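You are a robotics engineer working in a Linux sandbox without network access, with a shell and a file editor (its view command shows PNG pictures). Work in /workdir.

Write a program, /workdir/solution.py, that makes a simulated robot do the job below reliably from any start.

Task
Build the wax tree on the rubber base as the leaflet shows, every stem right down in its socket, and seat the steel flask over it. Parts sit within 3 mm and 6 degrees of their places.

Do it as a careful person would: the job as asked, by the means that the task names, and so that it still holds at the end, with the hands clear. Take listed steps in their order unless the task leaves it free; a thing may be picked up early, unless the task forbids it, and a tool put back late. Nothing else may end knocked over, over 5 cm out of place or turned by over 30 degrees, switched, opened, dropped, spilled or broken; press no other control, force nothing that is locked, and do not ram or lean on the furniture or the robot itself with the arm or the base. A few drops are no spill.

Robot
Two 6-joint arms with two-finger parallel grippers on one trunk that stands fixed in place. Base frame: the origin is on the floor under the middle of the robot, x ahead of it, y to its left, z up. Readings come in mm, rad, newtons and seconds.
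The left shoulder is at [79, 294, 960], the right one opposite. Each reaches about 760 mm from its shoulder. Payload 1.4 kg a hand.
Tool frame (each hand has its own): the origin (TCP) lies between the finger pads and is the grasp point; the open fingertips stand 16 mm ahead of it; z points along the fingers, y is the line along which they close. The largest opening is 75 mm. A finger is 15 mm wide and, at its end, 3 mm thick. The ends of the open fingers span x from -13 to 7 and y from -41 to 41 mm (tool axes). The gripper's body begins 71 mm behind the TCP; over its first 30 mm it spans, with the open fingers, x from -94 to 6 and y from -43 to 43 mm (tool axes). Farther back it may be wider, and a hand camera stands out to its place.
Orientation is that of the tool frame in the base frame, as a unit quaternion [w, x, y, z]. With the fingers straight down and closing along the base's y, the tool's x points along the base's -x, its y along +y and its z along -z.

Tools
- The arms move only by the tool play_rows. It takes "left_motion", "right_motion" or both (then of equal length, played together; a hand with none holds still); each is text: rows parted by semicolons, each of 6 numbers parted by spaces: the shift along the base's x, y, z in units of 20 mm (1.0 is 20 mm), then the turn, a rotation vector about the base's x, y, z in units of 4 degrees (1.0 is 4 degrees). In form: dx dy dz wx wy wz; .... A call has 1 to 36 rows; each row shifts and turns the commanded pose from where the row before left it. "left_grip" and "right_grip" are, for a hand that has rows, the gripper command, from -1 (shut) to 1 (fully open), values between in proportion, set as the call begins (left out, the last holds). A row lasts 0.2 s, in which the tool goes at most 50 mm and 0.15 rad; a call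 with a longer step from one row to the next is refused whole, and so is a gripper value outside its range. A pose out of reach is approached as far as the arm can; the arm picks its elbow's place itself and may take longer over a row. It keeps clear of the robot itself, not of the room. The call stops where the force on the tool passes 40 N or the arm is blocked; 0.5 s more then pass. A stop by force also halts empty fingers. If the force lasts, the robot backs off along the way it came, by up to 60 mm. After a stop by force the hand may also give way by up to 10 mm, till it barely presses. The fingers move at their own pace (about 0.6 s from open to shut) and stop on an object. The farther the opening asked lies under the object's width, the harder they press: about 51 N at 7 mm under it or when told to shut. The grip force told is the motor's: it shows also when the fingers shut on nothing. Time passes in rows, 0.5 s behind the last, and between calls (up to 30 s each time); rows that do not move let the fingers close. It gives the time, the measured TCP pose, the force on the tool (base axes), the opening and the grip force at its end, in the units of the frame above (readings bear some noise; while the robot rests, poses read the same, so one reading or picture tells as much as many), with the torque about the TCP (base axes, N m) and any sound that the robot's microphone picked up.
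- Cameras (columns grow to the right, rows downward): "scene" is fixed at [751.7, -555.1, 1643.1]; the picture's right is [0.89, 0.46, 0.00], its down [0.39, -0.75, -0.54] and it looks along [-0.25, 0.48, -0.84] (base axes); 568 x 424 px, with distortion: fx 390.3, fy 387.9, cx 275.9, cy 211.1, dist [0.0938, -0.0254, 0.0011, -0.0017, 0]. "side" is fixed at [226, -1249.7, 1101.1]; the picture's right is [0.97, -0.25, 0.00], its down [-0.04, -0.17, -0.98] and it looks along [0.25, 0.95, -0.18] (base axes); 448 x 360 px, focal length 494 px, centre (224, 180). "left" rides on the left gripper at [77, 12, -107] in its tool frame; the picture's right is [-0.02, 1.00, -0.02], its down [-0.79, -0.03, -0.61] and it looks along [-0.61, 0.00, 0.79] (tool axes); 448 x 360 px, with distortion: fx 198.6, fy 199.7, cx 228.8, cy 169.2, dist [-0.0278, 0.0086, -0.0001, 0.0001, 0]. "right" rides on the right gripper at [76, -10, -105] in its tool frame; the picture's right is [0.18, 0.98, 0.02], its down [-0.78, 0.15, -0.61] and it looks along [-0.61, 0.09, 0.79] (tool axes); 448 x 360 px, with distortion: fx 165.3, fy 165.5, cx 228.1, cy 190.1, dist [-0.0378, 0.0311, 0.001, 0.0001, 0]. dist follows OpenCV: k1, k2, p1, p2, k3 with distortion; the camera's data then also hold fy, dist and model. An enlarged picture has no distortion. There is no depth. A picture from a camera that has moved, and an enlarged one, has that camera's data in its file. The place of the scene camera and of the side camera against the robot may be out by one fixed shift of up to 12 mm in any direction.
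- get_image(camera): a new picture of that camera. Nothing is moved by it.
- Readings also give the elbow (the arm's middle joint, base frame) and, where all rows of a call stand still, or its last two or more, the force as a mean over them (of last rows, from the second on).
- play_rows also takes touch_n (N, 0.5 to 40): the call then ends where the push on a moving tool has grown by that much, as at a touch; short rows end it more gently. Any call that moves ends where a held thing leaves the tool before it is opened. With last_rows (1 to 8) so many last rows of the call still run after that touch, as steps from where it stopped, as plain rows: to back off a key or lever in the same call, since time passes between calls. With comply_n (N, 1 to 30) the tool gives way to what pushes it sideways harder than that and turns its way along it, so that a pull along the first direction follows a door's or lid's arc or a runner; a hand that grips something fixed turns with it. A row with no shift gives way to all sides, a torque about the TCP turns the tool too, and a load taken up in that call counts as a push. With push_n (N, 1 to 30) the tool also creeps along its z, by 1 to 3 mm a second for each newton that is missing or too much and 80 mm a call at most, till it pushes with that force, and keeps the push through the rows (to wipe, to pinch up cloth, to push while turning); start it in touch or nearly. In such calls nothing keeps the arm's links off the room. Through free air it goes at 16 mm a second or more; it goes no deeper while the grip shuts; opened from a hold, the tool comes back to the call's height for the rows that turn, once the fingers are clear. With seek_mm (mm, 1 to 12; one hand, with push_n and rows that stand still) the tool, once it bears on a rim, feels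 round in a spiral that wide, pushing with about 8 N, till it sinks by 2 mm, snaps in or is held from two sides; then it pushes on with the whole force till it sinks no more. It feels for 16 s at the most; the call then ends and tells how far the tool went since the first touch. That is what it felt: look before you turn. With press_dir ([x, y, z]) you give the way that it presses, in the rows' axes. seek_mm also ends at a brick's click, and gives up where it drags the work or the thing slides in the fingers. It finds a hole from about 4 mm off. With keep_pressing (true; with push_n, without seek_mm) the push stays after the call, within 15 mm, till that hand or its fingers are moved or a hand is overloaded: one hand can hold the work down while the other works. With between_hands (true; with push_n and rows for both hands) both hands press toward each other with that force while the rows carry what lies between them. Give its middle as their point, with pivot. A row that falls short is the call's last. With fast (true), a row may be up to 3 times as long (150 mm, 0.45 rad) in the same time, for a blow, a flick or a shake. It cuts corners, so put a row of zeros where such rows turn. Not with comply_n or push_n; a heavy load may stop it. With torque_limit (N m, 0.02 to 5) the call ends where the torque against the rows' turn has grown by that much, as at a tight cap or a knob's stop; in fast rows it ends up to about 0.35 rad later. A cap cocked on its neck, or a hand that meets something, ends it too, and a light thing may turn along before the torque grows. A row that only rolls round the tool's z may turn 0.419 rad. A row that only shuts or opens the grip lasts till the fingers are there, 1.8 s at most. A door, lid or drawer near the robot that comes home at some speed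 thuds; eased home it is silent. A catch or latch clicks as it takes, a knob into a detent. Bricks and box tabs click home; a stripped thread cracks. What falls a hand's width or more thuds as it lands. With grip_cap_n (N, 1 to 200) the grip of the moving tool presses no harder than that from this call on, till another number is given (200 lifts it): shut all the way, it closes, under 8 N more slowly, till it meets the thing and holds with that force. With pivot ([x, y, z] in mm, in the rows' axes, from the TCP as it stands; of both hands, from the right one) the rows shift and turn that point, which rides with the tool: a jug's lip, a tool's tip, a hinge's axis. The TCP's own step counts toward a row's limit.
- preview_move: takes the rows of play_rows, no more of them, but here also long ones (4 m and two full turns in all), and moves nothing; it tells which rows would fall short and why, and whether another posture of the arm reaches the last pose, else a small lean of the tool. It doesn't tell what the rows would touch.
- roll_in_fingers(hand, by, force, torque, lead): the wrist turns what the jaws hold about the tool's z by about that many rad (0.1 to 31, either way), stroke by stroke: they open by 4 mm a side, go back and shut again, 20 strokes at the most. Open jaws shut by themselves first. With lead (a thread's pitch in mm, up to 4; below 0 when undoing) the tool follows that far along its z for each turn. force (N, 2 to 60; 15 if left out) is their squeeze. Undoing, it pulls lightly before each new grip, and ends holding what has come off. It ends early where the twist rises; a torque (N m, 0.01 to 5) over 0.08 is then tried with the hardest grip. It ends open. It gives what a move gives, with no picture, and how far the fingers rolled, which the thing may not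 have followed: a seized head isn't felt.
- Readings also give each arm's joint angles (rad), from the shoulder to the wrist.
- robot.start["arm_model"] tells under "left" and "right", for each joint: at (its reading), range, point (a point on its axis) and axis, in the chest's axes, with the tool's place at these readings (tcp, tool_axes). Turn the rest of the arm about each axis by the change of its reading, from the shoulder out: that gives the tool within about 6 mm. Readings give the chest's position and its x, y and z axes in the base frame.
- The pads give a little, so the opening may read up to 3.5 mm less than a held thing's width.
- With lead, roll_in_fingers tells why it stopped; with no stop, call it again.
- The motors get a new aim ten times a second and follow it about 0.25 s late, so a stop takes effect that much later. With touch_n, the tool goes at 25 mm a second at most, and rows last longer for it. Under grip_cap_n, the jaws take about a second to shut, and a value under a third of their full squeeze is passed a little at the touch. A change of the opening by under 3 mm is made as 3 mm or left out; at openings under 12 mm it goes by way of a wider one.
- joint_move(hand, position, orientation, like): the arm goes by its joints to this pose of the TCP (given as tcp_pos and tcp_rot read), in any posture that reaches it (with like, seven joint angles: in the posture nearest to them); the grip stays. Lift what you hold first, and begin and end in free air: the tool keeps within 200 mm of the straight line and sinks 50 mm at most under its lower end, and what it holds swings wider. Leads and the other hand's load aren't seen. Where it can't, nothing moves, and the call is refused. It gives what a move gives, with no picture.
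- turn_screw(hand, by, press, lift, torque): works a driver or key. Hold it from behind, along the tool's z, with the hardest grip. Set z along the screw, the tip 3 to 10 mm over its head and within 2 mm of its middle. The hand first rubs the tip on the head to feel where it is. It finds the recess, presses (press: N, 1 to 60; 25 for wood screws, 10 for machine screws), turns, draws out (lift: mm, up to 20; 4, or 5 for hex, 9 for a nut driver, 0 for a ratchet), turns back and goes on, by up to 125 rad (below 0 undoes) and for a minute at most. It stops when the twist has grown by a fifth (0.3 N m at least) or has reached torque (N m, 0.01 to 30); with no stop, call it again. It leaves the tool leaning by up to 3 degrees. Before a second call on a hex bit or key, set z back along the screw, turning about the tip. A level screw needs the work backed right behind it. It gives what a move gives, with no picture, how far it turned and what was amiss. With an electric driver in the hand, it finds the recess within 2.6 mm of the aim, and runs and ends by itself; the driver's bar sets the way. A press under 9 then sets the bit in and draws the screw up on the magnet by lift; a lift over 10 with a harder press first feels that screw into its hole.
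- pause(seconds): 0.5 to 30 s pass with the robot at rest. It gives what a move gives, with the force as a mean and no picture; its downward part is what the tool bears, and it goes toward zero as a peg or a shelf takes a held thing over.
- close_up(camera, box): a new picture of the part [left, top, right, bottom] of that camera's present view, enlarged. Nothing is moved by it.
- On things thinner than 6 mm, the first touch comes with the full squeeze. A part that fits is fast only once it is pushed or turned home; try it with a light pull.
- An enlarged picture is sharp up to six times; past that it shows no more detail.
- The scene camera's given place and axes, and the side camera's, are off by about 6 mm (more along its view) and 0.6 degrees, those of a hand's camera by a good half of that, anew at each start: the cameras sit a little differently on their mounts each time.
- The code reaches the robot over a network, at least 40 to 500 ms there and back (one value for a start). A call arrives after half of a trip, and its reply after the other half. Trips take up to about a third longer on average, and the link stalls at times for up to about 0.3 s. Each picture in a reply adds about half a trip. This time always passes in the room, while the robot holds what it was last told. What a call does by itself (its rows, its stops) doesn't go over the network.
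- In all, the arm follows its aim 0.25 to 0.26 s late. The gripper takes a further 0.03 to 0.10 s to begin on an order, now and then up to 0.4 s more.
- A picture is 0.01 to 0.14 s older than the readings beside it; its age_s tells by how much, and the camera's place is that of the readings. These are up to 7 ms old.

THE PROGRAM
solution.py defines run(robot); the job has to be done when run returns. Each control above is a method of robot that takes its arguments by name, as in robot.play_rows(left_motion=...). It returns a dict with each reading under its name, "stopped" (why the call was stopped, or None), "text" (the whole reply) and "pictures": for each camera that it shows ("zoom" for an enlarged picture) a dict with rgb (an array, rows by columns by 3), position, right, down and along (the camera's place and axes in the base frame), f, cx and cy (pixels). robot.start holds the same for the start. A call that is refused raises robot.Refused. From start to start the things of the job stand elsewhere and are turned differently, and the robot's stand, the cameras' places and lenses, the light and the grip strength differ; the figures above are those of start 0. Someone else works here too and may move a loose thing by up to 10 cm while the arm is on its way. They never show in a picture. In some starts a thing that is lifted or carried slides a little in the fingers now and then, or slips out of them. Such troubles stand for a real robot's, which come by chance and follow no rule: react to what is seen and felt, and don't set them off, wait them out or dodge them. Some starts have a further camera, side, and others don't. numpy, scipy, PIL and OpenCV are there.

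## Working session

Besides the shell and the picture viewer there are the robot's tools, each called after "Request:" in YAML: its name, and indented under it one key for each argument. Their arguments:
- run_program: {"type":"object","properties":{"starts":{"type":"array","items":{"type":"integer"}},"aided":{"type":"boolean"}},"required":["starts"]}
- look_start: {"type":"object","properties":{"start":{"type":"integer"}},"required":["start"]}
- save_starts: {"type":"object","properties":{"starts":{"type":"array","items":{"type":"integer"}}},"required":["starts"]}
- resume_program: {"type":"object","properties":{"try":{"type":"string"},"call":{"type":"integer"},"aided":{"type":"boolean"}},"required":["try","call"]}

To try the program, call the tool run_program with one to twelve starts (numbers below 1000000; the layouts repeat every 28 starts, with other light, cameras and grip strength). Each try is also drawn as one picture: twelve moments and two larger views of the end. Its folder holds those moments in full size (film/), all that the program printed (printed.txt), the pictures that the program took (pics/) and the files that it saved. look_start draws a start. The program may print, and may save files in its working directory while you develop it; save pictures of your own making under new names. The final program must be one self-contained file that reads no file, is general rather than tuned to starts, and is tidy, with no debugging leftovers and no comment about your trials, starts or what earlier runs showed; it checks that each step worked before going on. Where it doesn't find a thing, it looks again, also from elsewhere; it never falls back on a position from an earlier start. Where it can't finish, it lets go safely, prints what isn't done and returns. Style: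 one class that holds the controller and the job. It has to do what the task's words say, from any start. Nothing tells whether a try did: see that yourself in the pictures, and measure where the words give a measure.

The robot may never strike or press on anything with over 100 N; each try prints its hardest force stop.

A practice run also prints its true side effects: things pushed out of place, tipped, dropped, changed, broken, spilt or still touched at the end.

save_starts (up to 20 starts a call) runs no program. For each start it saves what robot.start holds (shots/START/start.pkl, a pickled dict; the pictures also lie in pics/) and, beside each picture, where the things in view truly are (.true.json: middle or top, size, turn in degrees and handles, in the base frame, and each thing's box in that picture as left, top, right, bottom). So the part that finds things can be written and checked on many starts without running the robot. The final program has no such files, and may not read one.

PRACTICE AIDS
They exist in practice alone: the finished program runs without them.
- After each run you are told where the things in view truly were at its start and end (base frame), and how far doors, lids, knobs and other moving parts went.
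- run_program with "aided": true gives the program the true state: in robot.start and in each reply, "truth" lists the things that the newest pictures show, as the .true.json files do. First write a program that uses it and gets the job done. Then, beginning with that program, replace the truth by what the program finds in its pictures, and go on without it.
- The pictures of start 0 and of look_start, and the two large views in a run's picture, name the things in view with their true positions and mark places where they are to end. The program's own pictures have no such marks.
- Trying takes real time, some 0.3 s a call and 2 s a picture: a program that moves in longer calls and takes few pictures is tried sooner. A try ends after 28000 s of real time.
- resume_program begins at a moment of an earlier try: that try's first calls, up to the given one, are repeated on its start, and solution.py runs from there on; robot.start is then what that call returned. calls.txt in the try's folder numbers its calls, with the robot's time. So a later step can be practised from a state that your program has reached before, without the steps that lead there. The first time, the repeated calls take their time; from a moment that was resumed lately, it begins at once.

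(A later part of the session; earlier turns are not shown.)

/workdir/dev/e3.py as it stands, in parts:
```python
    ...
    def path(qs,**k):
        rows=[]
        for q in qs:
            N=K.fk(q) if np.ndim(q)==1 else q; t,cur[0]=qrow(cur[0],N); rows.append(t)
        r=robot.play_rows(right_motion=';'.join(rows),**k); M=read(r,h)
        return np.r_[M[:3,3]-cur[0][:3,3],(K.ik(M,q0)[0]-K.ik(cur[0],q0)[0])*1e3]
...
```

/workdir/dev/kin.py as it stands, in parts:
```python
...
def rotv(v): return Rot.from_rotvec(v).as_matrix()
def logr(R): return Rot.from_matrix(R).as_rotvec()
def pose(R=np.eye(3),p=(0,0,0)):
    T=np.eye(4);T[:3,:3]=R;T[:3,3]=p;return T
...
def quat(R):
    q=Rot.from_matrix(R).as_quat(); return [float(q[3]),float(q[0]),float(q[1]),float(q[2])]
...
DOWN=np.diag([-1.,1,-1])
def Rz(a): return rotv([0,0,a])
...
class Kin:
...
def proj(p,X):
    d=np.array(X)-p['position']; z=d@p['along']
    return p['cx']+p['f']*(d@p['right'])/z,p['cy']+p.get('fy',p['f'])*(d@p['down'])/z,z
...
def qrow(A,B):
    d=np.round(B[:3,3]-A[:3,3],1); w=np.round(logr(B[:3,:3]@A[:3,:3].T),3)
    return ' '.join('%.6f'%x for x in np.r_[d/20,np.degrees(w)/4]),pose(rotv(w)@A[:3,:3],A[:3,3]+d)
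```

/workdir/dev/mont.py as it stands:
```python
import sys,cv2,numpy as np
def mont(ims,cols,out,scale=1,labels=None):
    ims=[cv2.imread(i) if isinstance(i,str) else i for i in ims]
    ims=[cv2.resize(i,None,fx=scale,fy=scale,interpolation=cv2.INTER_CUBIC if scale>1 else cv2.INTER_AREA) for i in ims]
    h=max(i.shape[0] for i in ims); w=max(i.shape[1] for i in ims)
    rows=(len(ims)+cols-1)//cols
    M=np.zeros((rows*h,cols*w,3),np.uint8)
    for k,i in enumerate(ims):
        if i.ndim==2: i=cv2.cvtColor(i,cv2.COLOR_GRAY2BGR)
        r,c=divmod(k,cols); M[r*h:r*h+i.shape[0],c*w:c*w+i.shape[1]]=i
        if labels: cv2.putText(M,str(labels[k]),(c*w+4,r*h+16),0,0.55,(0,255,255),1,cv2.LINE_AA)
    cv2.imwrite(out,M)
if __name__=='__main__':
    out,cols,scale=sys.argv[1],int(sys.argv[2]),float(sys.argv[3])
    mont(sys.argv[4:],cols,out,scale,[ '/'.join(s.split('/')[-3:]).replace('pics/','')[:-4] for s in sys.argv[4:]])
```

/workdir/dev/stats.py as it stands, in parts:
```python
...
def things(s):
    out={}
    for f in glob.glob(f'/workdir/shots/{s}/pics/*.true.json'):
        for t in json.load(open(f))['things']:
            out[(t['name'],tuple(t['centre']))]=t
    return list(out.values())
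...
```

```bash
cd /workdir && cat src/c_vision.py && cat dev/kin.py && cat dev/lib.py && cat dev/shapes_p.py
```

```text
# ---------------------------------------------------------------- finding a shape's pose in a picture

GLARE = 0.25  # pixels by which a bright background eats into an outline


def tint(view, colour):
    """How much each pixel looks like a wax colour: above 0 where it does."""
    if colour not in view.tints:
        r, g, b = np.moveaxis(np.log(view.image + 12), 2, 0)
        view.tints[colour] = {"red": lambda: np.minimum(r - g - 0.3, r - g - 0.8 * np.abs(g - b - 0.03) - 0.24),
                              "green": lambda: np.minimum(g - r - 0.3, 2 * (g - b)),
                              "blue": lambda: np.minimum(np.minimum(b - g - 0.12, b - r - 0.35), 2 * (g - r)),
                              "purple": lambda: np.minimum(b - g - 0.15, 2 * (r - g))}[colour]()
    return view.tints[colour]


def pixels(view, points):
    """Where points, given in the camera's frame, show in the picture."""
    return view.f * points[..., :2] / np.maximum(points[..., 2:], 1.0) + view.centre


def rays(view, uv):
    xy = (np.atleast_2d(uv) - view.centre) / view.f
    return np.c_[xy, np.ones(len(xy))]


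def nearness(triangles, directions):
    """For each ray the inverse depth of the first triangle that it meets, 0 for none."""
    ahead = triangles[..., 2].min(1) > 1
    flat = triangles[..., :2] / np.maximum(triangles[..., 2:], 1)
    beside = ((flat.min(1) > directions[:, :2].max(0)) | (flat.max(1) < directions[:, :2].min(0))).any(1)
    triangles = triangles[~(ahead & beside)]
    planes = np.cross(np.roll(triangles, -1, 1), np.roll(triangles, -2, 1))
    volume = np.sum(planes[:, 0] * triangles[:, 0], axis=1)
    facing = volume < -1e-6
    if not facing.any():
        return np.zeros(len(directions))
    a, b, c = np.moveaxis(planes[facing] / volume[facing, None, None], 1, 0) @ directions.T
    return np.where((a >= 0) & (b >= 0) & (c >= 0), a + b + c, 0).max(0)


def contour(view, shape, T, others=(), creases=True, step=3.0):
    """Points along the visible edges of a shape at pose T in the camera's frame.

    others lists (triangles, has the same colour) of what else is in view. Points of the outline,
    where the colour ends, are told from those on inner edges; their normals point outwards.
    """
    points = apply(T, shape.points)
    front = np.sum((shape.normals @ T[:3, :3].T) * points[shape.faces[:, 0]], axis=1) < 0
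    left, right = front[shape.edges[:, 2]], front[shape.edges[:, 3]]
    chosen = (left != right) | (left & shape.sharp & creases)
    ends = np.where(left[chosen, None], shape.edges[chosen, :2], shape.edges[chosen, 1::-1])
    ends = ends[points[ends][..., 2].min(1) > 20]
    along = np.diff(pixels(view, points[ends]), axis=1)[:, 0]
    length = np.linalg.norm(along, axis=1)
    total = np.cumsum(length)
    marks = np.arange(step / 2, length.sum() - 1e-6, max(step, length.sum() / 900))
    index = np.searchsorted(total, marks)
    share = ((total[index] - marks) / length[index])[:, None]
    ends = ends[index]
    local = share * shape.points[ends[:, 0]] + (1 - share) * shape.points[ends[:, 1]]
    normal = unit(along[index][:, ::-1] * [-1, 1])
    seen = apply(T, local)
    uv = pixels(view, seen)
    keep = ((uv > 3) & (uv < view.size - 4)).all(1)
    outline = np.zeros(len(uv), bool)
    if keep.any():
        probes = rays(view, np.vstack([uv[keep] + k * normal[keep] for k in (0.3, 2.5, -2.5)]))
        limit = 1 / (seen[keep, 2] - 0.6)
        own = nearness(points[shape.faces], probes[:2 * keep.sum()]).reshape(2, -1)
        visible, free = own[0] < limit, own[1] == 0
        for triangles, alike in others:
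            near = nearness(triangles, probes).reshape(3, -1)
            visible &= near.max(0) < limit
            free &= (near[1] == 0) | (not alike)
        outline[keep] = free
        keep[keep] = visible & (free | creases)
    return Record(local=local[keep], uv=uv[keep], normal=normal[keep], outline=outline[keep],
                  ends=ends[keep], share=share[keep],  # DEV
                  )


def image_motion(view, T, local):
    """How the pixels of a shape's points move with a nudge of its pose: (points, 2, 6)."""
    seen = apply(T, local)
    lens = np.zeros((len(seen), 2, 3))
    lens[:, 0, 0] = lens[:, 1, 1] = 1
    lens[:, :, 2] = -seen[:, :2] / seen[:, 2:]
    sliding = (lens * (view.f / seen[:, 2, None, None])) @ T[:3, :3]
    return np.concatenate([sliding, np.cross(local[:, None], sliding)], axis=2)


def find_edges(view, colour, edge, reach):
    """For each contour point: how far along its normal the picture has that edge, and whether it has one."""
    steps = np.arange(-reach - 3, reach + 3.1, 0.5)
    grid = (edge.uv[:, None] + steps[:, None] * edge.normal[:, None]).astype(np.float32)

    def sample(image):
        return cv2.remap(image, grid, None, cv2.INTER_CUBIC, borderMode=cv2.BORDER_REPLICATE)

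    colours = sample(view.image)
    change = (colours[:, 7:-3] - colours[:, 3:-7]) / (colours[:, 5:-5].mean(2, keepdims=True) + 25)
    strength = np.linalg.norm(change, axis=2)
    worth = np.minimum(strength / 0.25, 1) * (strength > 0.05)
    if colour == "black":
        worth[edge.outline] *= change[edge.outline].sum(2) > 0.2
    elif colour != "steel":
        wax = sample(tint(view, colour))
        inside, outside = wax[:, :-10], wax[:, 10:]
        ends_here = (inside - outside > 0.06) & (outside < 0.05) & (inside > -0.3)
        worth[edge.outline] *= (ends_here * np.minimum(inside - outside, 0.4))[edge.outline]
    before, here, after = strength[:, :-2], strength[:, 1:-1], strength[:, 2:]
    steps = steps[6:-6]
    worth = worth[:, 1:-1] * ((here >= before) & (here > after)) * np.exp(-0.5 * (steps / reach) ** 2)
    pick = np.arange(len(worth)), worth.argmax(1)
    curve = np.minimum(before[pick] - 2 * here[pick] + after[pick], -1e-6)
    return steps[pick[1]] + np.clip(0.25 * (before[pick] - after[pick]) / curve, -0.3, 0.3), worth[pick] > 0


def fit_pose(view, kind, guess, doubt, others=(), twist=np.zeros(6), reaches=(9, 5, 3, 2, 1.5)):
    """Pulls a shape's edges onto those of the picture, starting from a guess with covariance doubt."""
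    state = np.r_[twist, 0.0]  # the last entry is how much the lens fattens the outline
    prior = np.zeros((7, 7))
    prior[:6, :6], prior[6, 6] = doubt, 0.25 ** 2
    for reach in reaches:
        edge = contour(view, kind.shape, nudge(guess, state[:6]), others, reach <= 3 or kind.colour == "steel")
        if len(edge.uv) < 15:
            return None
        offset, found = find_edges(view, kind.colour, edge, reach)
        target = edge.uv + (offset + GLARE * edge.outline)[:, None] * edge.normal
        for width in (1.0, 0.6, 0.35, 0.3):
            T = nudge(guess, state[:6])
            slope = np.c_[np.einsum("ni,nij->nj", edge.normal, image_motion(view, T, edge.local)), edge.outline]
            miss = np.sum((target - pixels(view, apply(T, edge.local))) * edge.normal, 1) - state[6] * edge.outline
            weight = found / (1 + (miss / (width * reach)) ** 2) ** 2 / max(1.0, reach / 3) ** 2
            weight *= np.where(edge.outline, 1.0, 0.5)
            info = slope.T @ (weight[:, None] * slope)
            state = prior @ np.linalg.solve(np.eye(7) + info @ prior, slope.T @ (weight * miss) + info @ state)
    good = found & (np.abs(miss) < 1.0)
    judged = edge.outline if edge.outline.sum() >= 15 and kind.colour != "steel" else np.ones_like(good)
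    return Record(guess=guess, twist=state[:6], T=nudge(guess, state[:6]), quality=good[judged].mean(),
                  support=good.sum(), share=good.mean(),
                  edge=edge, target=target, good=good, weight=weight, miss=miss, slope=slope, bias=state[6],  # DEV
                  info=info[:6, :6] - np.outer(info[6, :6], info[6, :6]) / (info[6, 6] + 1 / prior[6, 6]))


def edge_field(view, colour):
    """The direction of the picture's outlines at half size; for steel, as the doubled angle."""
    if colour not in view.fields:
        plain = colour in ("black", "steel")
        image = np.log(view.image.mean(2) + 20) * -4 if plain else np.clip(4 * tint(view, colour), -0.6, 0.6)
        image = cv2.GaussianBlur(cv2.resize(image, None, fx=0.5, fy=0.5, interpolation=cv2.INTER_AREA), (0, 0), 0.7)
        field = -(cv2.Sobel(image, cv2.CV_32F, 1, 0) + 1j * cv2.Sobel(image, cv2.CV_32F, 0, 1))
        if colour == "steel":
            field = field ** 2 / (np.abs(field) + 1e-6)
        field /= np.abs(field) + 0.7
        view.fields[colour] = cv2.GaussianBlur(np.dstack([field.real, field.imag]).astype(np.float32), (0, 0), 1.0)
    return view.fields[colour]


def slide_outline(view, kind, guess, doubt, others=()):
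    """Slides a shape's outline over the picture; gives the best match and the nudge that explains it."""
    edge = contour(view, kind.shape, guess, others, kind.colour == "steel", step=5.0)
    if len(edge.uv) < 10:
        return -1.0, np.zeros(6)
    motion = image_motion(view, guess, edge.local).mean(0)
    wander = motion @ doubt @ motion.T + 4 * np.eye(2)
    reach = int(min(2 * np.sqrt(wander.diagonal().max()), 130)) + 1
    direction = edge.normal @ [1, 1j]
    direction = direction ** 2 if kind.colour == "steel" else direction
    cell = (edge.uv / 2).astype(int)
    low, high = cell.min(0), cell.max(0) + 1
    template = np.zeros((*(high - low)[::-1], 2), np.float32)
    np.add.at(template, tuple((cell - low).T[::-1]), np.c_[direction.real, direction.imag] / len(cell))
    field = np.pad(edge_field(view, kind.colour), ((reach, reach + 1), (reach, reach + 1), (0, 0)))
    match = cv2.matchTemplate(field[low[1]:high[1] + 2 * reach, low[0]:high[0] + 2 * reach], template, cv2.TM_CCORR)
    moves = 2.0 * np.dstack(np.meshgrid(*[np.arange(-reach, reach + 1)] * 2)).reshape(-1, 2)
    match = match.ravel() - 0.008 * np.sum(moves @ np.linalg.inv(wander) * moves, axis=1)
    return match.max(), doubt @ motion.T @ np.linalg.solve(wander, moves[match.argmax()])


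def search_pose(view, kind, guesses, doubt, others=(), tries=3):
    """The best fit of a shape among several guesses at its pose, or None."""
    slid = sorted(((*slide_outline(view, kind, T, doubt, others), T) for T in guesses), key=lambda s: -s[0])
    fits = [fit_pose(view, kind, T, doubt, others, twist) for match, twist, T in slid[:tries] if match > 0.05]
    return max(filter(None, fits), key=lambda fit: fit.quality + fit.share, default=None)


import numpy as np, time, pickle
from scipy.spatial.transform import Rotation as Rot
def rotv(v): return Rot.from_rotvec(v).as_matrix()
def logr(R): return Rot.from_matrix(R).as_rotvec()
def pose(R=np.eye(3),p=(0,0,0)):
    T=np.eye(4);T[:3,:3]=R;T[:3,3]=p;return T
def inv(T): return pose(T[:3,:3].T,-T[:3,:3].T@T[:3,3])
def quat(R):
    q=Rot.from_matrix(R).as_quat(); return [float(q[3]),float(q[0]),float(q[1]),float(q[2])]
def unquat(q): return Rot.from_quat([q[1],q[2],q[3],q[0]]).as_matrix()
IDX=[0,1,3,4,5,6]
DOWN=np.diag([-1.,1,-1])
def Rz(a): return rotv([0,0,a])
def Ry(a): return rotv([0,a,0])
def Rx(a): return rotv([a,0,0])
class Kin:
    def __init__(s,start,h):
        m=start['arm_model'][h]; c=np.array([0,0,960.])
        s.at=np.array(m['at'])[IDX]; s.rng=np.array(m['range'])[IDX]
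        s.pt=np.array(m['point'])[IDX]+c; s.ax=np.array(m['axis'])[IDX]; s.ax/=np.linalg.norm(s.ax,axis=1)[:,None]
        s.T0=pose(Rot.from_matrix(np.array(m['tool_axes']).T).as_matrix(),np.array(m['tcp'])+c)
    def fk(s,q,jac=False):
        T=np.eye(4);A=[];P=[]
        for i in range(6):
            A.append(T[:3,:3]@s.ax[i]);P.append(T[:3,:3]@s.pt[i]+T[:3,3])
            R=rotv(s.ax[i]*(q[i]-s.at[i])); T=T@pose(R,s.pt[i]-R@s.pt[i])
        T=T@s.T0
        if not jac: return T
        A=np.array(A);P=np.array(P); s.P=P; s.A=A
        return T,np.vstack([np.cross(A,T[:3,3]-P).T,A.T])
    def ik(s,T,q=None):
        q=np.array(s.at if q is None else q,float)
        for _ in range(60):
            F,J=s.fk(q,True); e=np.r_[T[:3,3]-F[:3,3],200*logr(T[:3,:3]@F[:3,:3].T)]; J[3:]*=200
            if np.abs(e).max()<1e-3: break
            d=np.linalg.solve(J.T@J+4*np.eye(6),J.T@e); q=np.clip(q+d*min(1,.4/np.abs(d).max()),s.rng[:,0],s.rng[:,1])
        return q,np.linalg.norm(e)
def proj(p,X):
    d=np.array(X)-p['position']; z=d@p['along']
    return p['cx']+p['f']*(d@p['right'])/z,p['cy']+p.get('fy',p['f'])*(d@p['down'])/z,z
def read(r,h): return pose(unquat(r[h+'_tcp_rot']),r[h+'_tcp_pos'])
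def rowtxt(A,B): return ' '.join('%.5f'%x for x in np.r_[(B[:3,3]-A[:3,3])/20,np.degrees(logr(B[:3,:3]@A[:3,:3].T))/4])
def qrow(A,B):
    d=np.round(B[:3,3]-A[:3,3],1); w=np.round(logr(B[:3,:3]@A[:3,:3].T),3)
    return ' '.join('%.6f'%x for x in np.r_[d/20,np.degrees(w)/4]),pose(rotv(w)@A[:3,:3],A[:3,3]+d)
import sys,pickle,time; sys.path.insert(0,'/workdir/dev')
from mont import mont
for f in('src/a_geom.py','src/c_vision.py','dev/shapes_p.py'): exec(compile(open('/workdir/'+f).read(),f,'exec'))
np.set_printoptions(precision=2,suppress=True,linewidth=200)
def mkview(p):
    R=Rotation.from_matrix(np.array([p['right'],p['down'],p['along']]).T).as_matrix()
    return Record(image=cv2.GaussianBlur(p['rgb'].astype(np.float32),(0,0),.7),rgb=p['rgb'],f=p['f'],centre=np.array([p['cx'],p['cy']])-.5,size=np.array(p['rgb'].shape[1::-1]),tints={},fields={},T=pose(R,p['position']))
def draw(view,fits,k=2,crop=True):
    im=cv2.resize((255*(view.rgb[...,::-1]/255)**.75).astype(np.uint8),None,fx=k,fy=k,interpolation=cv2.INTER_CUBIC); U=[]
    for f in fits:
        if f is None: continue
        uv=pixels(view,apply(f.T,f.edge.local)); U.append(uv)
        for p,g,o in zip(uv,f.good,f.edge.outline): cv2.circle(im,tuple(np.round((p+.5)*k-.5).astype(int).tolist()),1,((0,255,255) if o else (255,255,0)) if g else (255,0,255),-1)
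    if crop and U:
        U=np.vstack(U)*k; c=(U.min(0)+U.max(0))/2; r=(U.max(0)-U.min(0)).max()/2+12
        im=cv2.resize(cv2.getRectSubPix(im,(int(2*r),)*2,tuple(map(float,c))),(300,300),interpolation=cv2.INTER_AREA)
    return im
def band(ri,ro,w,c):
    prof=[]
    for (cr,cz),a0 in(((ro-c,w/2-c),0),((ri+c,w/2-c),90),((ri+c,c-w/2),180),((ro-c,c-w/2),270)):
        prof+=[(cr+c*np.cos((a0+a)*DEG),cz+c*np.sin((a0+a)*DEG)) for a in(0,30,60,90)]
    return lathe(prof,32,turn(90*DEG*X),True)
def stem(r,tip,top,c): return lathe([(r-c,-tip),(r,c-tip),(r,-top)],12)
def signet(ri=9,ro=11.5,w=6,c=.8,r=1.5,tip=24,sc=.4,hr=7,hy=5.5,h0=10.8,h1=14,hc=.5):
    return mesh(band(ri,ro,w,c),stem(r,tip,ro-1,sc),lathe([(hr-hc,h0),(hr,h0+hc),(hr,h1-hc),(hr-hc,h1)],20,oval=hy/hr))
def wide(ri=9,ro=11,w=8,c=.7,r=1.5):
    return mesh(band(ri,ro,w,c),stem(r,15,ro-1,.01))
def solitaire(ri=8.8,ro=10.5,w=4,c=.6,r=1.5,hr=3.2,h0=10,h1=11.7,pr=.6,pd=2.7,ph=14.3):
    return mesh(band(ri,ro,w,c),stem(r,14.5,ro-1,.01),lathe([(hr-.4,h0),(hr,h0+.4),(hr,h1)],12),*[lathe([(pr,h1-.5),(pr,ph)],6,turn(k*60*DEG*Z)@shift(pd*X)) for k in range(6)])
def hub(a=8,b=5.15,c=.8,h=34,mr=15.2,mz=14,al=35,ro=3.5,rc=2.5,rh=1.7,ln=12):
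    return mesh(lathe([(a,0),(a,h),(b+c,h),(b,h-c),(b,0)],4,hollow=True),*[lathe([(ro,-ln),(ro,0),(rc,0),(rh,rh-rc),(rh,-8)],16,turn(k*90*DEG*Z)@shift([mr,0,mz])@turn(al*DEG*Y)) for k in range(4)])
def base(ro=56,hr=18,ri=53,rb=50.6,hb=15.5,fl=6,c0=22,c1=13,h=22,b=5.2):
    ang=(np.arange(48)+.5)*2*np.pi/48; 
    return mesh(lathe([(ro,0),(ro,hr),(ri,hr),(rb,hb),(rb,fl),(c0,fl),(c1,h)],64),lathe([(b,h-1),(b,h+.02)],4))
def sprue(a=5,h=121,c=1,z0=22):
    return mesh(lathe([(a,z0),(a,h-c),(a-c,h)],4))

def finger(x0=5.5,x1=-2.5,t0=2.2,z0=16,a1=6.9,b1=-5,t1=2.9,a2=7,b2=-22,t2=7.4,z2=-10,a3=7,b3=-35,t3=13.5,i3=1,off=0,a4=7,b4=-57,t4=24,i4=2,a5=7,b5=-94,t5=25,i5=3,i0=0):
    return loft([[(a,i,z),(a,t,z),(b,t,z),(b,i,z)] for a,b,i,t,z in((x0,x1,i0,t0,z0),(a1,b1,i0,t1,z0-2),(a2,b2,i0,t2,z2),(a3,b3,i3,t3,-25),(a4,b4,i4,t4,-52),(a5,b5,i5,t5,-66))])
def fingers(width,**k):
    p,f=finger(**k); p=p+[0,width/2+k.get('off',0),0]
    return mesh((p,f),(p*[1,-1,1],f[:,::-1]))
```

View /workdir/start0/pics/000_scene.png

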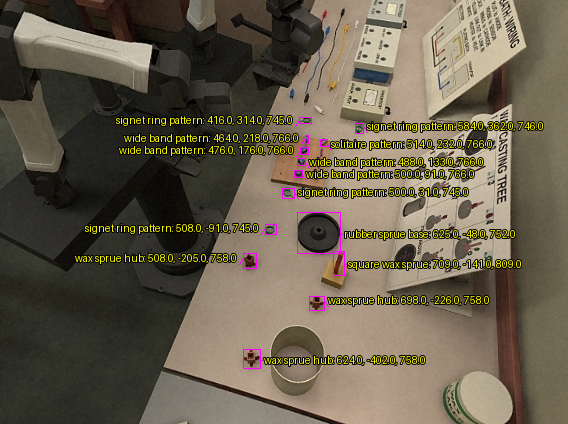

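```bash
cd /workdir && cat dev/stats.py | head -20; cat dev/e5.py; python3 - <<'E'
import pickle,numpy as np
np.set_printoptions(precision=2,suppress=True,linewidth=200)
S=pickle.load(open('shots/0/start.pkl','rb'))
print(S.keys())
for h in('left','right'):
    m=S['arm_model'][h]
    for k in m: print(h,k,np.array(m[k]).tolist())
import sys; sys.path.insert(0,'dev')
E
```

```text
import json,glob,pickle,numpy as np
def things(s):
    out={}
    for f in glob.glob(f'/workdir/shots/{s}/pics/*.true.json'):
        for t in json.load(open(f))['things']:
            out[(t['name'],tuple(t['centre']))]=t
    return list(out.values())
if __name__=='__main__':
  for s in list(range(30)):
    T=things(s); d=pickle.load(open(f'shots/{s}/start.pkl','rb'))
    def dd(c): return int(np.hypot(c[0]-60,c[1]-300)),int(np.hypot(c[0]-60,c[1]+300))
    o=f'{s:2d} '
    for n in ['rubber','square','wax sprue hub','signet','steel']:
        L=[t for t in T if t['name'].startswith(n)]
        if n in('rubber','square','steel'): o+=n[:3]+' '+' '.join(f"{[int(x) for x in t['centre']]}{dd(t['centre'])}" for t in L)+' '
        else: o+=n[:3]+str(sorted(min(dd(t['centre'])) for t in L))+' '
    L=[min(dd(t['centre'])) for t in T if t['name'][:4] in('wide','soli')]
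    o+=f'rack {len(L)} {min(L)}-{max(L)} '+('side' if 'side' in d['pictures'] else '')
    print(o.replace(', ',','))
  print(set((t['name'],tuple(t['size'])) for s in range(40) for t in things(s)))
import cv2
def run(robot):
    S=robot.start; K={h:Kin(S,h) for h in('left','right')}; log=[]
    def jm(h,T): return robot.joint_move(hand=h,position=T[:3,3].tolist(),orientation=quat(T[:3,:3]))
    def zoom(cam,u,v,z):
        H,W=S['pictures'][cam]['rgb'].shape[:2]; a,b=W/z/2,H/z/2; u=np.clip(u,a,W-a); v=np.clip(v,b,H-b)
        return robot.close_up(camera=cam,box=[int(u-a),int(v-b),int(u+a),int(v+b)])['pictures']['zoom']
    try:
        h='right'
        rl=jm('left',pose(Rz(-1.3)@Ry(-.95)@DOWN,[330,30,870]))
        for k,(yaw,g) in enumerate(((0.2,-1),(np.pi/2,-.4),(-np.pi/2+.3,-.4),(0,1),(.8,0),(-.7,-.4))):
            try: r=jm(h,pose(Rz(yaw)@DOWN,[370,-110,880]))
            except robot.Refused: print('refused',k); continue
            r=robot.play_rows(right_motion='0 0 0 0 0 0',right_grip=g)
            for cam,z in(('left',4),('side',4),('scene',6)):
                p=robot.get_image(camera=cam)['pictures'][cam]; u,v,_=proj(p,(read(r,h)@[-15,0,-25,1])[:3]); log.append(('finger_'+cam,None,r,zoom(cam,u,v,z)))
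            p=robot.get_image(camera=h)['pictures'][h]; u,v,_=proj(p,(read(r,h)@[0,0,-25,1])[:3]); log.append(('finger_right',None,r,zoom(h,u,v,2.5)))
            u,v,_=proj(S['pictures']['side'],(read(r,h)@[-15,0,-125,1])[:3]); log.append(('body',None,r,zoom('side',u,v,1.4)))
        print(robot.preview_move(right_motion=';'.join(['-.1 .5 0 0 0 0']*20))['text'])
    finally:
        pickle.dump((S,log),open('log.pkl','wb'))
dict_keys(['stopped', 'text', 'clock', 'left_tcp_pos', 'left_tcp_rot', 'left_ft_force', 'left_wrist_torque', 'left_gripper_width', 'left_gripper_force', 'left_joint angles', 'left_elbow', 'right_tcp_pos', 'right_tcp_rot', 'right_ft_force', 'right_wrist_torque', 'right_gripper_width', 'right_gripper_force', 'right_joint angles', 'right_elbow', 'chest position', 'chest axes', 'pictures', 'arm_model'])
left at [0.29583, 0.2508, 0.0, 1.62193, 1.26048, 1.56451, 0.29531]
left range [[-2.58309, 3.01942], [-1.53589, 2.05949], [0.0, 0.0], [0.03491, 3.05433], [-1.53589, 1.53589], [0.03491, 3.10669], [-2.05949, 2.05949]]
left point [[60.0, 300.0, -40.9], [79.1, 294.1, 0.0], [79.1, 294.1, 0.0], [141.8, 275.0, 255.7], [382.6, 201.6, 240.2], [421.0, 190.0, 166.5], [383.4, 201.2, 130.9]]
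left axis [[0.0, 0.0, -1.0], [0.2916, 0.9565, 0.0], [0.0, 0.0, 0.0], [0.2916, 0.9565, 0.0], [0.2916, 0.9565, 0.0], [0.9565, -0.2916, 0.0084], [-0.0062, 0.0084, 0.9999]]
left slides [False, False, False, False, False, False, False]
left tcp [340.2, 200.1, -0.4]
left tool_axes [[-1.0, 0.0005, -0.0062], [0.0006, 1.0, -0.0084], [0.0062, -0.0084, -0.9999]]
right at [0.52308, 0.23719, 0.0, 1.64288, 1.25786, 1.56224, 0.51749]
right range [[-2.58309, 3.01942], [-1.53589, 2.05949], [0.0, 0.0], [0.03491, 3.05433], [-1.53589, 1.53589], [0.03491, 3.10669], [-2.05949, 2.05949]]
right point [[60.0, -300.0, -40.9], [77.3, -290.0, 0.0], [77.3, -290.0, 0.0], [131.0, -259.0, 256.6], [349.0, -133.3, 239.2], [383.5, -113.4, 165.4], [349.2, -132.8, 129.9]]
right axis [[0.0, 0.0, 1.0], [-0.4996, 0.8663, 0.0], [0.0, 0.0, 0.0], [-0.4996, 0.8663, 0.0], [-0.4996, 0.8663, 0.0], [-0.8663, -0.4996, -0.0037], [-0.001, 0.0092, -1.0]]
right slides [False, False, False, False, False, False, False]
right tcp [305.1, -131.9, -1.0]
right tool_axes [[-1.0, -0.0057, 0.0009], [-0.0057, 0.9999, 0.0092], [-0.001, 0.0092, -1.0]]
```

```bash
cd /workdir && python3 - <<'E'
import json,glob,numpy as np
for s in range(29):
    T={}
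    for f in sorted(glob.glob(f'shots/{s}/pics/*.true.json')):
        d=json.load(open(f))
        d=d if isinstance(d,list) else d.get('things',d)
        for t in d: T[(t['name'],tuple(t['centre']))]=t
    def g(n): return [t for t in T.values() if n in t['name']]
    b=g('base')[0]; sp=g('square')[0]
    rk=np.mean([t['centre'] for t in g('wide')+g('solit')],0)
    print(s,'base',[int(x) for x in b['centre'][:2]],int(b['yaw'])%90,'spr',[int(x) for x in sp['centre'][:2]],'rack',rk[:2].astype(int),'hubs',[(int(t['centre'][0]),int(t['centre'][1])) for t in g('hub')],'sig',[(int(t['centre'][0]),int(t['centre'][1])) for t in g('signet')])
E
```

```text
0 base [625, -48] 74 spr [709, -141] rack [500 169] hubs [(698, -226), (508, -205), (624, -402)] sig [(416, 314), (584, 362), (500, 31), (508, -91)]
1 base [414, -59] 0 spr [543, -147] rack [490 216] hubs [(264, -209), (563, 9), (343, -194)] sig [(346, 114), (268, -64), (330, 184), (256, 124)]
2 base [491, -58] 44 spr [620, -249] rack [508 137] hubs [(649, 3), (507, -260), (493, -410)] sig [(397, 306), (590, 218), (687, 103), (476, 301)]
3 base [406, 30] 48 spr [607, 24] rack [415 346] hubs [(449, -194), (474, -98), (365, -75)] sig [(590, 439), (552, 125), (601, 159), (529, 48)]
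4 base [440, -81] 4 spr [482, -170] rack [438 147] hubs [(259, -48), (395, -212), (532, 75)] sig [(237, 115), (337, -107), (552, 211), (347, -43)]
5 base [522, -224] 19 spr [709, -117] rack [496  78] hubs [(677, 25), (473, -368), (595, -62)] sig [(514, -142), (651, 234), (599, 201), (433, 240)]
6 base [499, 33] 18 spr [460, -134] rack [455 251] hubs [(333, 69), (443, -336), (388, -35)] sig [(616, 139), (647, 217), (661, 304), (536, -65)]
7 base [545, -57] 19 spr [378, -163] rack [519 227] hubs [(265, 119), (348, -67), (386, -225)] sig [(392, 182), (407, 43), (571, 166), (235, -51)]
8 base [401, -113] 66 spr [441, -312] rack [536  92] hubs [(496, -392), (286, -228), (545, -89)] sig [(348, 31), (471, 276), (314, 192), (613, 218)]
9 base [409, 69] 17 spr [593, -131] rack [453 253] hubs [(310, 172), (528, -37), (359, -176)] sig [(613, 28), (324, -104), (403, 380), (609, 102)]
10 base [414, 42] 84 spr [563, -114] rack [552 238] hubs [(689, 25), (386, -321), (356, -196)] sig [(634, -31), (410, 212), (386, -84), (562, 11)]
11 base [410, 46] 42 spr [416, -173] rack [408 241] hubs [(510, -113), (442, -112), (285, -211)] sig [(535, -14), (380, 368), (239, 251), (602, -89)]
12 base [507, -103] 35 spr [647, -180] rack [594 102] hubs [(556, -283), (513, -405), (417, -236)] sig [(774, -168), (630, -85), (477, 0), (800, 141)]
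13 base [335, -91] 73 spr [504, -250] rack [510 101] hubs [(319, -245), (476, -176), (243, -239)] sig [(324, 232), (337, 38), (492, -97), (329, 105)]
14 base [418, 10] 36 spr [561, -162] rack [479 232] hubs [(261, -162), (507, -110), (437, -154)] sig [(259, 140), (584, 129), (255, 71), (564, 345)]
15 base [465, -195] 73 spr [323, -315] rack [448  61] hubs [(197, -91), (283, -146), (400, -305)] sig [(193, -3), (356, -129), (529, 164), (287, 106)]
16 base [471, 42] 23 spr [570, -167] rack [539 209] hubs [(554, -69), (312, 59), (466, -133)] sig [(664, 279), (418, 377), (355, 271), (381, 169)]
17 base [601, -151] 79 spr [533, -290] rack [548 104] hubs [(517, -419), (433, -252), (427, -123)] sig [(672, 35), (499, -155), (729, 212), (604, -45)]
18 base [499, -88] 65 spr [614, -119] rack [512 153] hubs [(390, -207), (644, -222), (508, -282)] sig [(564, 246), (690, 43), (514, -186), (633, -18)]
19 base [416, 64] 19 spr [615, -127] rack [458 244] hubs [(382, -66), (371, -267), (534, -178)] sig [(654, 125), (573, 134), (599, 289), (269, -75)]
20 base [406, 52] 47 spr [597, -95] rack [403 267] hubs [(441, -133), (461, -51), (370, -170)] sig [(248, 332), (314, -67), (586, 186), (519, -123)]
21 base [473, 59] 56 spr [476, -87] rack [348 315] hubs [(478, 256), (302, -194), (351, -116)] sig [(425, 201), (515, 478), (269, 104), (479, 307)]
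22 base [537, 75] 6 spr [596, -150] rack [538 256] hubs [(456, -279), (489, -126), (430, -164)] sig [(397, -81), (442, 28), (358, 367), (377, 81)]
23 base [426, -1] 60 spr [467, -95] rack [516 274] hubs [(433, -342), (407, -198), (559, -2)] sig [(294, 45), (600, 168), (589, 101), (407, 419)]
24 base [698, 8] 44 spr [755, -217] rack [566 139] hubs [(583, -21), (613, -160), (468, -96)] sig [(401, 106), (510, 299), (633, 264), (665, -102)]
25 base [592, -81] 15 spr [716, -130] rack [519 200] hubs [(735, -22), (454, 31), (554, -170)] sig [(288, 209), (605, 97), (620, 318), (655, 63)]
26 base [442, -29] 7 spr [462, -168] rack [461 253] hubs [(414, 75), (279, -46), (345, -206)] sig [(582, 100), (606, 196), (361, 167), (284, -154)]
27 base [471, -173] 9 spr [525, -373] rack [499   5] hubs [(364, -251), (367, -461), (472, -265)] sig [(344, 101), (620, 138), (480, 147), (350, -160)]
28 base [566, -9] 74 spr [650, -102] rack [441 208] hubs [(639, -187), (449, -167), (565, -363)] sig [(357, 353), (525, 401), (441, 70), (449, -52)]
```

View /workdir/shots/20/pics/000_scene.png

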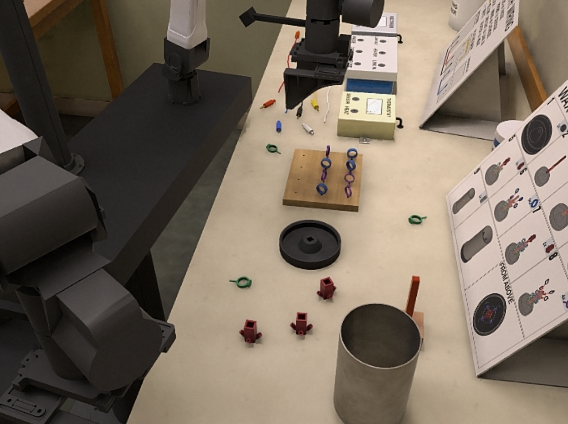

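```bash
cd /workdir && ls shots/20/pics; cat shots/20/pics/000_scene.json; python3 -c "
import sys; sys.path.insert(0,'dev')
from stats import things
for t in things(20): print(t)"
```

```text
000_left.json
000_left.png
000_left.true.json
000_right.json
000_right.png
000_right.true.json
000_scene.json
000_scene.png
000_scene.true.json
000_side.json
000_side.png
000_side.true.json
{"position": [581.2, -668.0, 1456.6], "right": [0.9549, 0.2968, 0.0], "down": [0.1935, -0.6224, -0.7584], "along": [-0.2251, 0.7242, -0.6518], "f": 562.8, "cx": 287.9, "cy": 214.8, "fy": 563.2, "dist": [0.079, -0.0359, -0.0008, -0.0006, 0], "model": "radial", "age_s": 0.045}{'name': 'rubber sprue base', 'centre': [406.0, 52.0, 750.0], 'size': [112.0, 112.0, 22.0], 'yaw': 137.0, 'tilt': 0, 'foot_top_z': [739.0, 761.0], 'box': [87, 136, 158, 197]}
{'name': 'square wax sprue', 'centre': [597.0, -95.0, 807.0], 'size': [10.0, 10.0, 121.0], 'yaw': -81.0, 'tilt': 0, 'foot_top_z': [747.0, 868.0], 'box': [56, 253, 90, 303]}
{'name': 'wax sprue hub', 'centre': [441.0, -133.0, 756.0], 'size': [36.0, 36.0, 34.0], 'yaw': -78.0, 'tilt': 0, 'foot_top_z': [739.0, 773.0], 'box': [18, 188, 44, 209]}
{'name': 'signet ring pattern', 'centre': [248.0, 332.0, 743.0], 'size': [23.0, 11.0, 38.0], 'yaw': -115.0, 'tilt': 84, 'foot_top_z': [735.0, 750.0], 'box': [282, 23, 302, 57]}
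{'name': 'signet ring pattern', 'centre': [314.0, -67.0, 743.0], 'size': [23.0, 11.0, 38.0], 'yaw': 92.0, 'tilt': 84, 'foot_top_z': [735.0, 750.0], 'box': [23, 112, 41, 138]}
{'name': 'signet ring pattern', 'centre': [586.0, 186.0, 743.0], 'size': [23.0, 11.0, 38.0], 'yaw': -49.0, 'tilt': 84, 'foot_top_z': [735.0, 750.0], 'box': [203, 223, 217, 232]}
{'name': 'signet ring pattern', 'centre': [519.0, -123.0, 743.0], 'size': [23.0, 11.0, 38.0], 'yaw': 104.0, 'tilt': 84, 'foot_top_z': [735.0, 750.0], 'box': [56, 216, 71, 231]}
{'name': 'wax sprue hub', 'centre': [461.0, -51.0, 756.0], 'size': [36.0, 36.0, 34.0], 'yaw': -49.0, 'tilt': 0, 'foot_top_z': [739.0, 773.0], 'box': [69, 192, 90, 212]}
{'name': 'wide band pattern', 'centre': [380.0, 276.0, 764.0], 'size': [22.0, 8.0, 35.0], 'yaw': -1.0, 'tilt': 0, 'foot_top_z': [746.0, 781.0], 'box': [249, 138, 257, 153]}
{'name': 'wide band pattern', 'centre': [431.0, 284.0, 764.0], 'size': [22.0, 8.0, 35.0], 'yaw': 145.0, 'tilt': 0, 'foot_top_z': [746.0, 781.0], 'box': [252, 166, 263, 179]}
{'name': 'wide band pattern', 'centre': [425.0, 327.0, 764.0], 'size': [22.0, 8.0, 35.0], 'yaw': 16.0, 'tilt': 0, 'foot_top_z': [746.0, 781.0], 'box': [279, 159, 288, 173]}
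{'name': 'wide band pattern', 'centre': [393.0, 189.0, 764.0], 'size': [22.0, 8.0, 35.0], 'yaw': 164.0, 'tilt': 0, 'foot_top_z': [746.0, 781.0], 'box': [196, 152, 203, 166]}
{'name': 'wax sprue hub', 'centre': [370.0, -170.0, 756.0], 'size': [36.0, 36.0, 34.0], 'yaw': -174.0, 'tilt': 0, 'foot_top_z': [739.0, 773.0], 'box': [-29, 157, 2, 178]}
{'name': 'solitaire pattern', 'centre': [386.0, 233.0, 764.0], 'size': [21.0, 6.0, 36.0], 'yaw': 79.0, 'tilt': 0, 'foot_top_z': [746.0, 783.0], 'box': [219, 147, 232, 159]}
{'name': 'solitaire pattern', 'centre': [374.0, 320.0, 764.0], 'size': [21.0, 6.0, 36.0], 'yaw': -92.0, 'tilt': 0, 'foot_top_z': [746.0, 782.0], 'box': [273, 134, 288, 144]}
{'name': 'solitaire pattern', 'centre': [438.0, 240.0, 764.0], 'size': [21.0, 6.0, 36.0], 'yaw': -1.0, 'tilt': 0, 'foot_top_z': [746.0, 783.0], 'box': [230, 173, 236, 185]}
```

```bash
cd /workdir && cat > dev/e6.py <<'E'
import cv2
def run(robot):
    S=robot.start; K={h:Kin(S,h) for h in('left','right')}; log=[]; C={}
    def jm(h,T):
        C[h]=T; return robot.joint_move(hand=h,position=T[:3,3].tolist(),orientation=quat(T[:3,:3]))
    def mv(h,T,n=8,**k):
        rows=[];A=C[h]
        for i in range(n):
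            s=(i+1)/n; B=pose(rotv(s*logr(T[:3,:3]@A[:3,:3].T))@A[:3,:3],A[:3,3]+s*(T[:3,3]-A[:3,3])); t,C[h]=qrow(C[h],B); rows.append(t)
        r=robot.play_rows(**{h+'_motion':';'.join(rows)},**k); print(h,r['stopped'],r[h+'_tcp_pos'],r[h+'_ft_force'],r[h+'_gripper_width'],r[h+'_gripper_force']); return r
    def zoom(cam,X,z):
        p=robot.get_image(camera=cam)['pictures'][cam]; u,v,_=proj(p,X)
        H,W=p['rgb'].shape[:2]; a,b=W/z/2,H/z/2; u=np.clip(u,a,W-a); v=np.clip(v,b,H-b)
        p=robot.close_up(camera=cam,box=[int(u-a),int(v-b),int(u+a),int(v+b)])['pictures']['zoom']; log.append((cam,p))
    try:
        F=[564,-220,806]
        zoom('scene',F,3); zoom('side',F,4)
        h='left'; R=Rz(-np.pi/2)@DOWN
        jm(h,pose(R,[353,52,830])); mv(h,C[h],1,left_grip=-.1)
        zoom(h,[406,52,750],2)
        mv(h,pose(R,[353,52,764]),8); mv(h,C[h],1,left_grip=-1); mv(h,pose(R,[353,52,800])); zoom('side',[406,52,780],4)
        R2=Rz(-.3)@DOWN
        mv(h,pose(R2,[480,0,800]),16); mv(h,pose(R2,[480,0,763]),8); mv(h,C[h],1,left_grip=-.3); mv(h,pose(R2,[480,0,860]),6)
        jm(h,pose(DOWN,[340,200,960]))
        h='right'; R=Rz(np.pi/2)@DOWN
        jm(h,pose(R,[450,-220,950])); zoom(h,F,2); mv(h,pose(R,[514,-220,930]),6,right_grip=.2); zoom(h,F,2)
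        mv(h,pose(R,[514,-220,860]),8); mv(h,C[h],1,right_grip=-1); mv(h,pose(R,[514,-220,900])); zoom('side',[564,-220,850],3)
        print(robot.pause(seconds=3)['text']); zoom('side',[564,-220,850],3)
        mv(h,pose(R,[420,-260,900])); mv(h,pose(R,[420,-260,860])); mv(h,C[h],1,right_grip=0); mv(h,pose(R,[420,-260,960]))
    finally:
        pickle.dump((S,log),open('log.pkl','wb'))
E
cat dev/kin.py dev/e6.py > solution.py
```

```text
(no output)
```

Request:
run_program:
  starts: [20]

```text
start 20: the program ran to its end; ended at 41 s after 36 calls; force stops 0; side effects: none; picture: runs/013_start20/film.png
truly, at the start (base frame, mm): rubber sprue base middle [406.0, 52.0, 750.0], turned 137.0 degrees; square wax sprue middle [597.0, -95.0, 807.0], turned -81.0 degrees; wax sprue hub middle [441.0, -133.0, 756.0], turned -78.0 degrees; signet ring pattern middle [248.0, 332.0, 743.0], turned -115.0 degrees; signet ring pattern middle [314.0, -67.0, 743.0], turned 92.0 degrees; signet ring pattern middle [586.0, 186.0, 743.0], turned -49.0 degrees; signet ring pattern middle [519.0, -123.0, 743.0], turned 104.0 degrees; wax sprue hub middle [461.0, -51.0, 756.0], turned -49.0 degrees; wide band pattern middle [380.0, 276.0, 764.0], turned -1.0 degrees; wide band pattern middle [431.0, 284.0, 764.0], turned 145.0 degrees; wide band pattern middle [425.0, 327.0, 764.0], turned 16.0 degrees; wide band pattern middle [393.0, 189.0, 764.0], turned 164.0 degrees; wax sprue hub middle [370.0, -170.0, 756.0], turned -174.0 degrees; solitaire pattern middle [386.0, 233.0, 764.0], turned 79.0 degrees; solitaire pattern middle [374.0, 320.0, 764.0], turned -92.0 degrees; solitaire pattern middle [438.0, 240.0, 764.0], turned -1.0 degrees
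truly, at the end (base frame, mm): rubber sprue base middle [471.0, 61.0, 750.0], turned -161.0 degrees; square wax sprue middle [597.0, -95.0, 807.0], turned -81.0 degrees; wax sprue hub middle [441.0, -133.0, 756.0], turned -78.0 degrees; signet ring pattern middle [248.0, 332.0, 743.0], turned -115.0 degrees; signet ring pattern middle [314.0, -67.0, 743.0], turned 92.0 degrees; signet ring pattern middle [586.0, 186.0, 743.0], turned -49.0 degrees; signet ring pattern middle [519.0, -123.0, 743.0], turned 104.0 degrees; wax sprue hub middle [461.0, -51.0, 756.0], turned -49.0 degrees; wide band pattern middle [380.0, 276.0, 764.0], turned -1.0 degrees; wide band pattern middle [431.0, 284.0, 764.0], turned 145.0 degrees; wide band pattern middle [425.0, 327.0, 764.0], turned 16.0 degrees; wide band pattern middle [393.0, 189.0, 764.0], turned 164.0 degrees; wax sprue hub middle [370.0, -170.0, 756.0], turned -174.0 degrees; solitaire pattern middle [386.0, 233.0, 764.0], turned 79.0 degrees; solitaire pattern middle [374.0, 320.0, 764.0], turned -92.0 degrees; solitaire pattern middle [438.0, 240.0, 764.0], turned -1.0 degrees
left None [352.1, 51.9, 831.4] [-1.1, 0.4, 0.3] 33.5 0.1
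left None [354.6, 48.5, 770.6] [0.2, -0.2, 1.1] 33.5 0.1
left None [355.4, 48.2, 769.9] [-1.1, 0.1, 0.5] 5.8 57.9
left None [348.8, 55.4, 789.6] [-0.1, -0.7, -1.6] 5.8 57.9
left None [449.6, 10.1, 795.1] [1.0, -1.0, -3.5] 5.6 58.1
left None [445.9, 11.3, 771.7] [0.7, -2.0, 2.8] 5.8 58.0
left None [446.9, 10.5, 768.3] [-3.7, 2.5, -0.3] 26.6 0.0
left None [447.4, 12.2, 826.1] [-0.7, 0.1, -0.5] 26.6 0.1
right None [513.5, -217.5, 933.9] [-2.7, -0.2, -0.2] 45.0 0.0
right None [516.0, -218.7, 866.6] [2.0, 2.2, 1.4] 45.0 0.1
right None [516.1, -217.5, 866.4] [3.5, 1.6, 4.6] 6.1 58.2
right None [502.2, -220.9, 883.1] [-4.6, -1.9, -5.6] 6.1 58.1
clock: 32.6
left_tcp_pos: [341.0, 198.7, 958.5]
left_tcp_rot: [-0.005, 0.006, 1.0, 0.003]
left_ft_force: [2.5, -1.2, 0.3]
left_mean force: [2.25, -0.77, 0.76]
left_wrist_torque: [0.01, 0.04, -0.03]
left_gripper_width: 26.6
left_gripper_force: 0.0
left_joint angles: [0.304, 0.276, 0.0, 1.599, 1.279, 1.573, 0.291]
left_elbow: [146.9, 271.9, 1214.0]
right_tcp_pos: [502.3, -220.9, 883.1]
right_tcp_rot: [0.021, 0.708, -0.706, -0.018]
right_ft_force: [-4.6, -0.9, -5.9]
right_mean force: [-3.65, -0.81, -6.13]
right_wrist_torque: [-0.07, 0.24, 0.01]
right_gripper_width: 6.1
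right_gripper_force: 57.7
right_joint angles: [0.267, 0.86, 0.0, 0.988, 1.349, 1.559, -1.306]
right_elbow: [272.1, -241.8, 1132.0]
chest position: [0.2, -0.1, 960.0]
chest axes: [[1.0, 0.0, -0.0001], [0.0, 1.0, 0.0], [0.0001, 0.0, 1.0]]
right None [409.2, -259.0, 884.7] [3.4, 1.5, -5.0] 6.1 58.1
right None [410.5, -259.7, 866.4] [0.6, -0.4, 6.5] 6.1 58.7
right None [420.2, -257.9, 863.8] [0.8, 0.4, 0.7] 37.1 0.0
right None [419.4, -258.1, 951.9] [-0.6, 0.3, -0.9] 37.1 0.1
```

View /workdir/runs/013_start20/film.png

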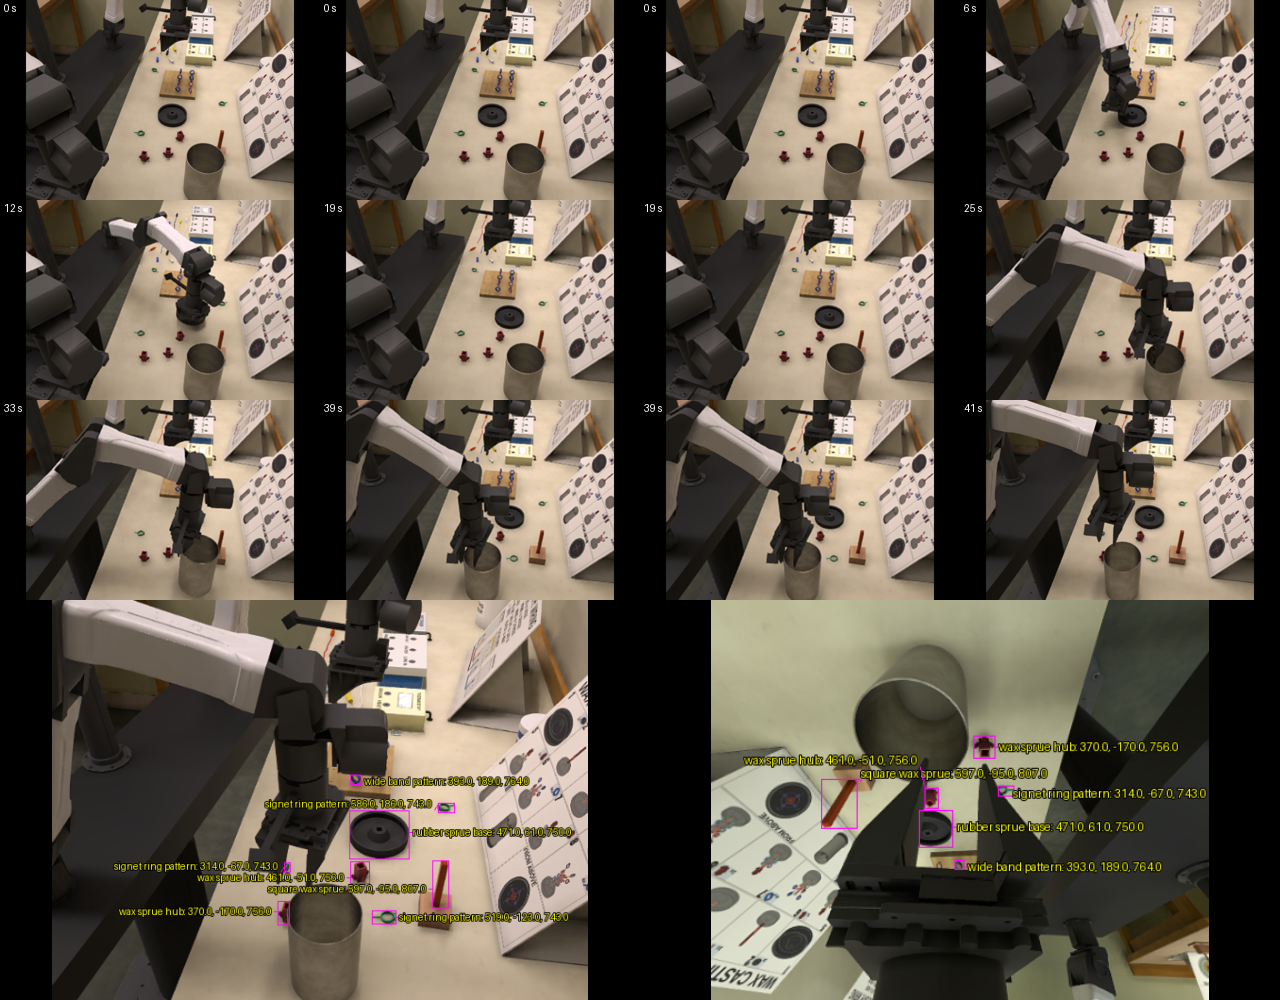

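```bash
cd /workdir && cp runs/013_start20/log.pkl data/fl20.pkl && python3 - <<'E'
import pickle,sys; sys.path.insert(0,'dev')
from mont import mont
S,L=pickle.load(open('data/fl20.pkl','rb'))
mont([p['rgb'][...,::-1].copy() for c,p in L],3,'v/a.png',1,[c for c,p in L])
E
```

```text
(no output)
```

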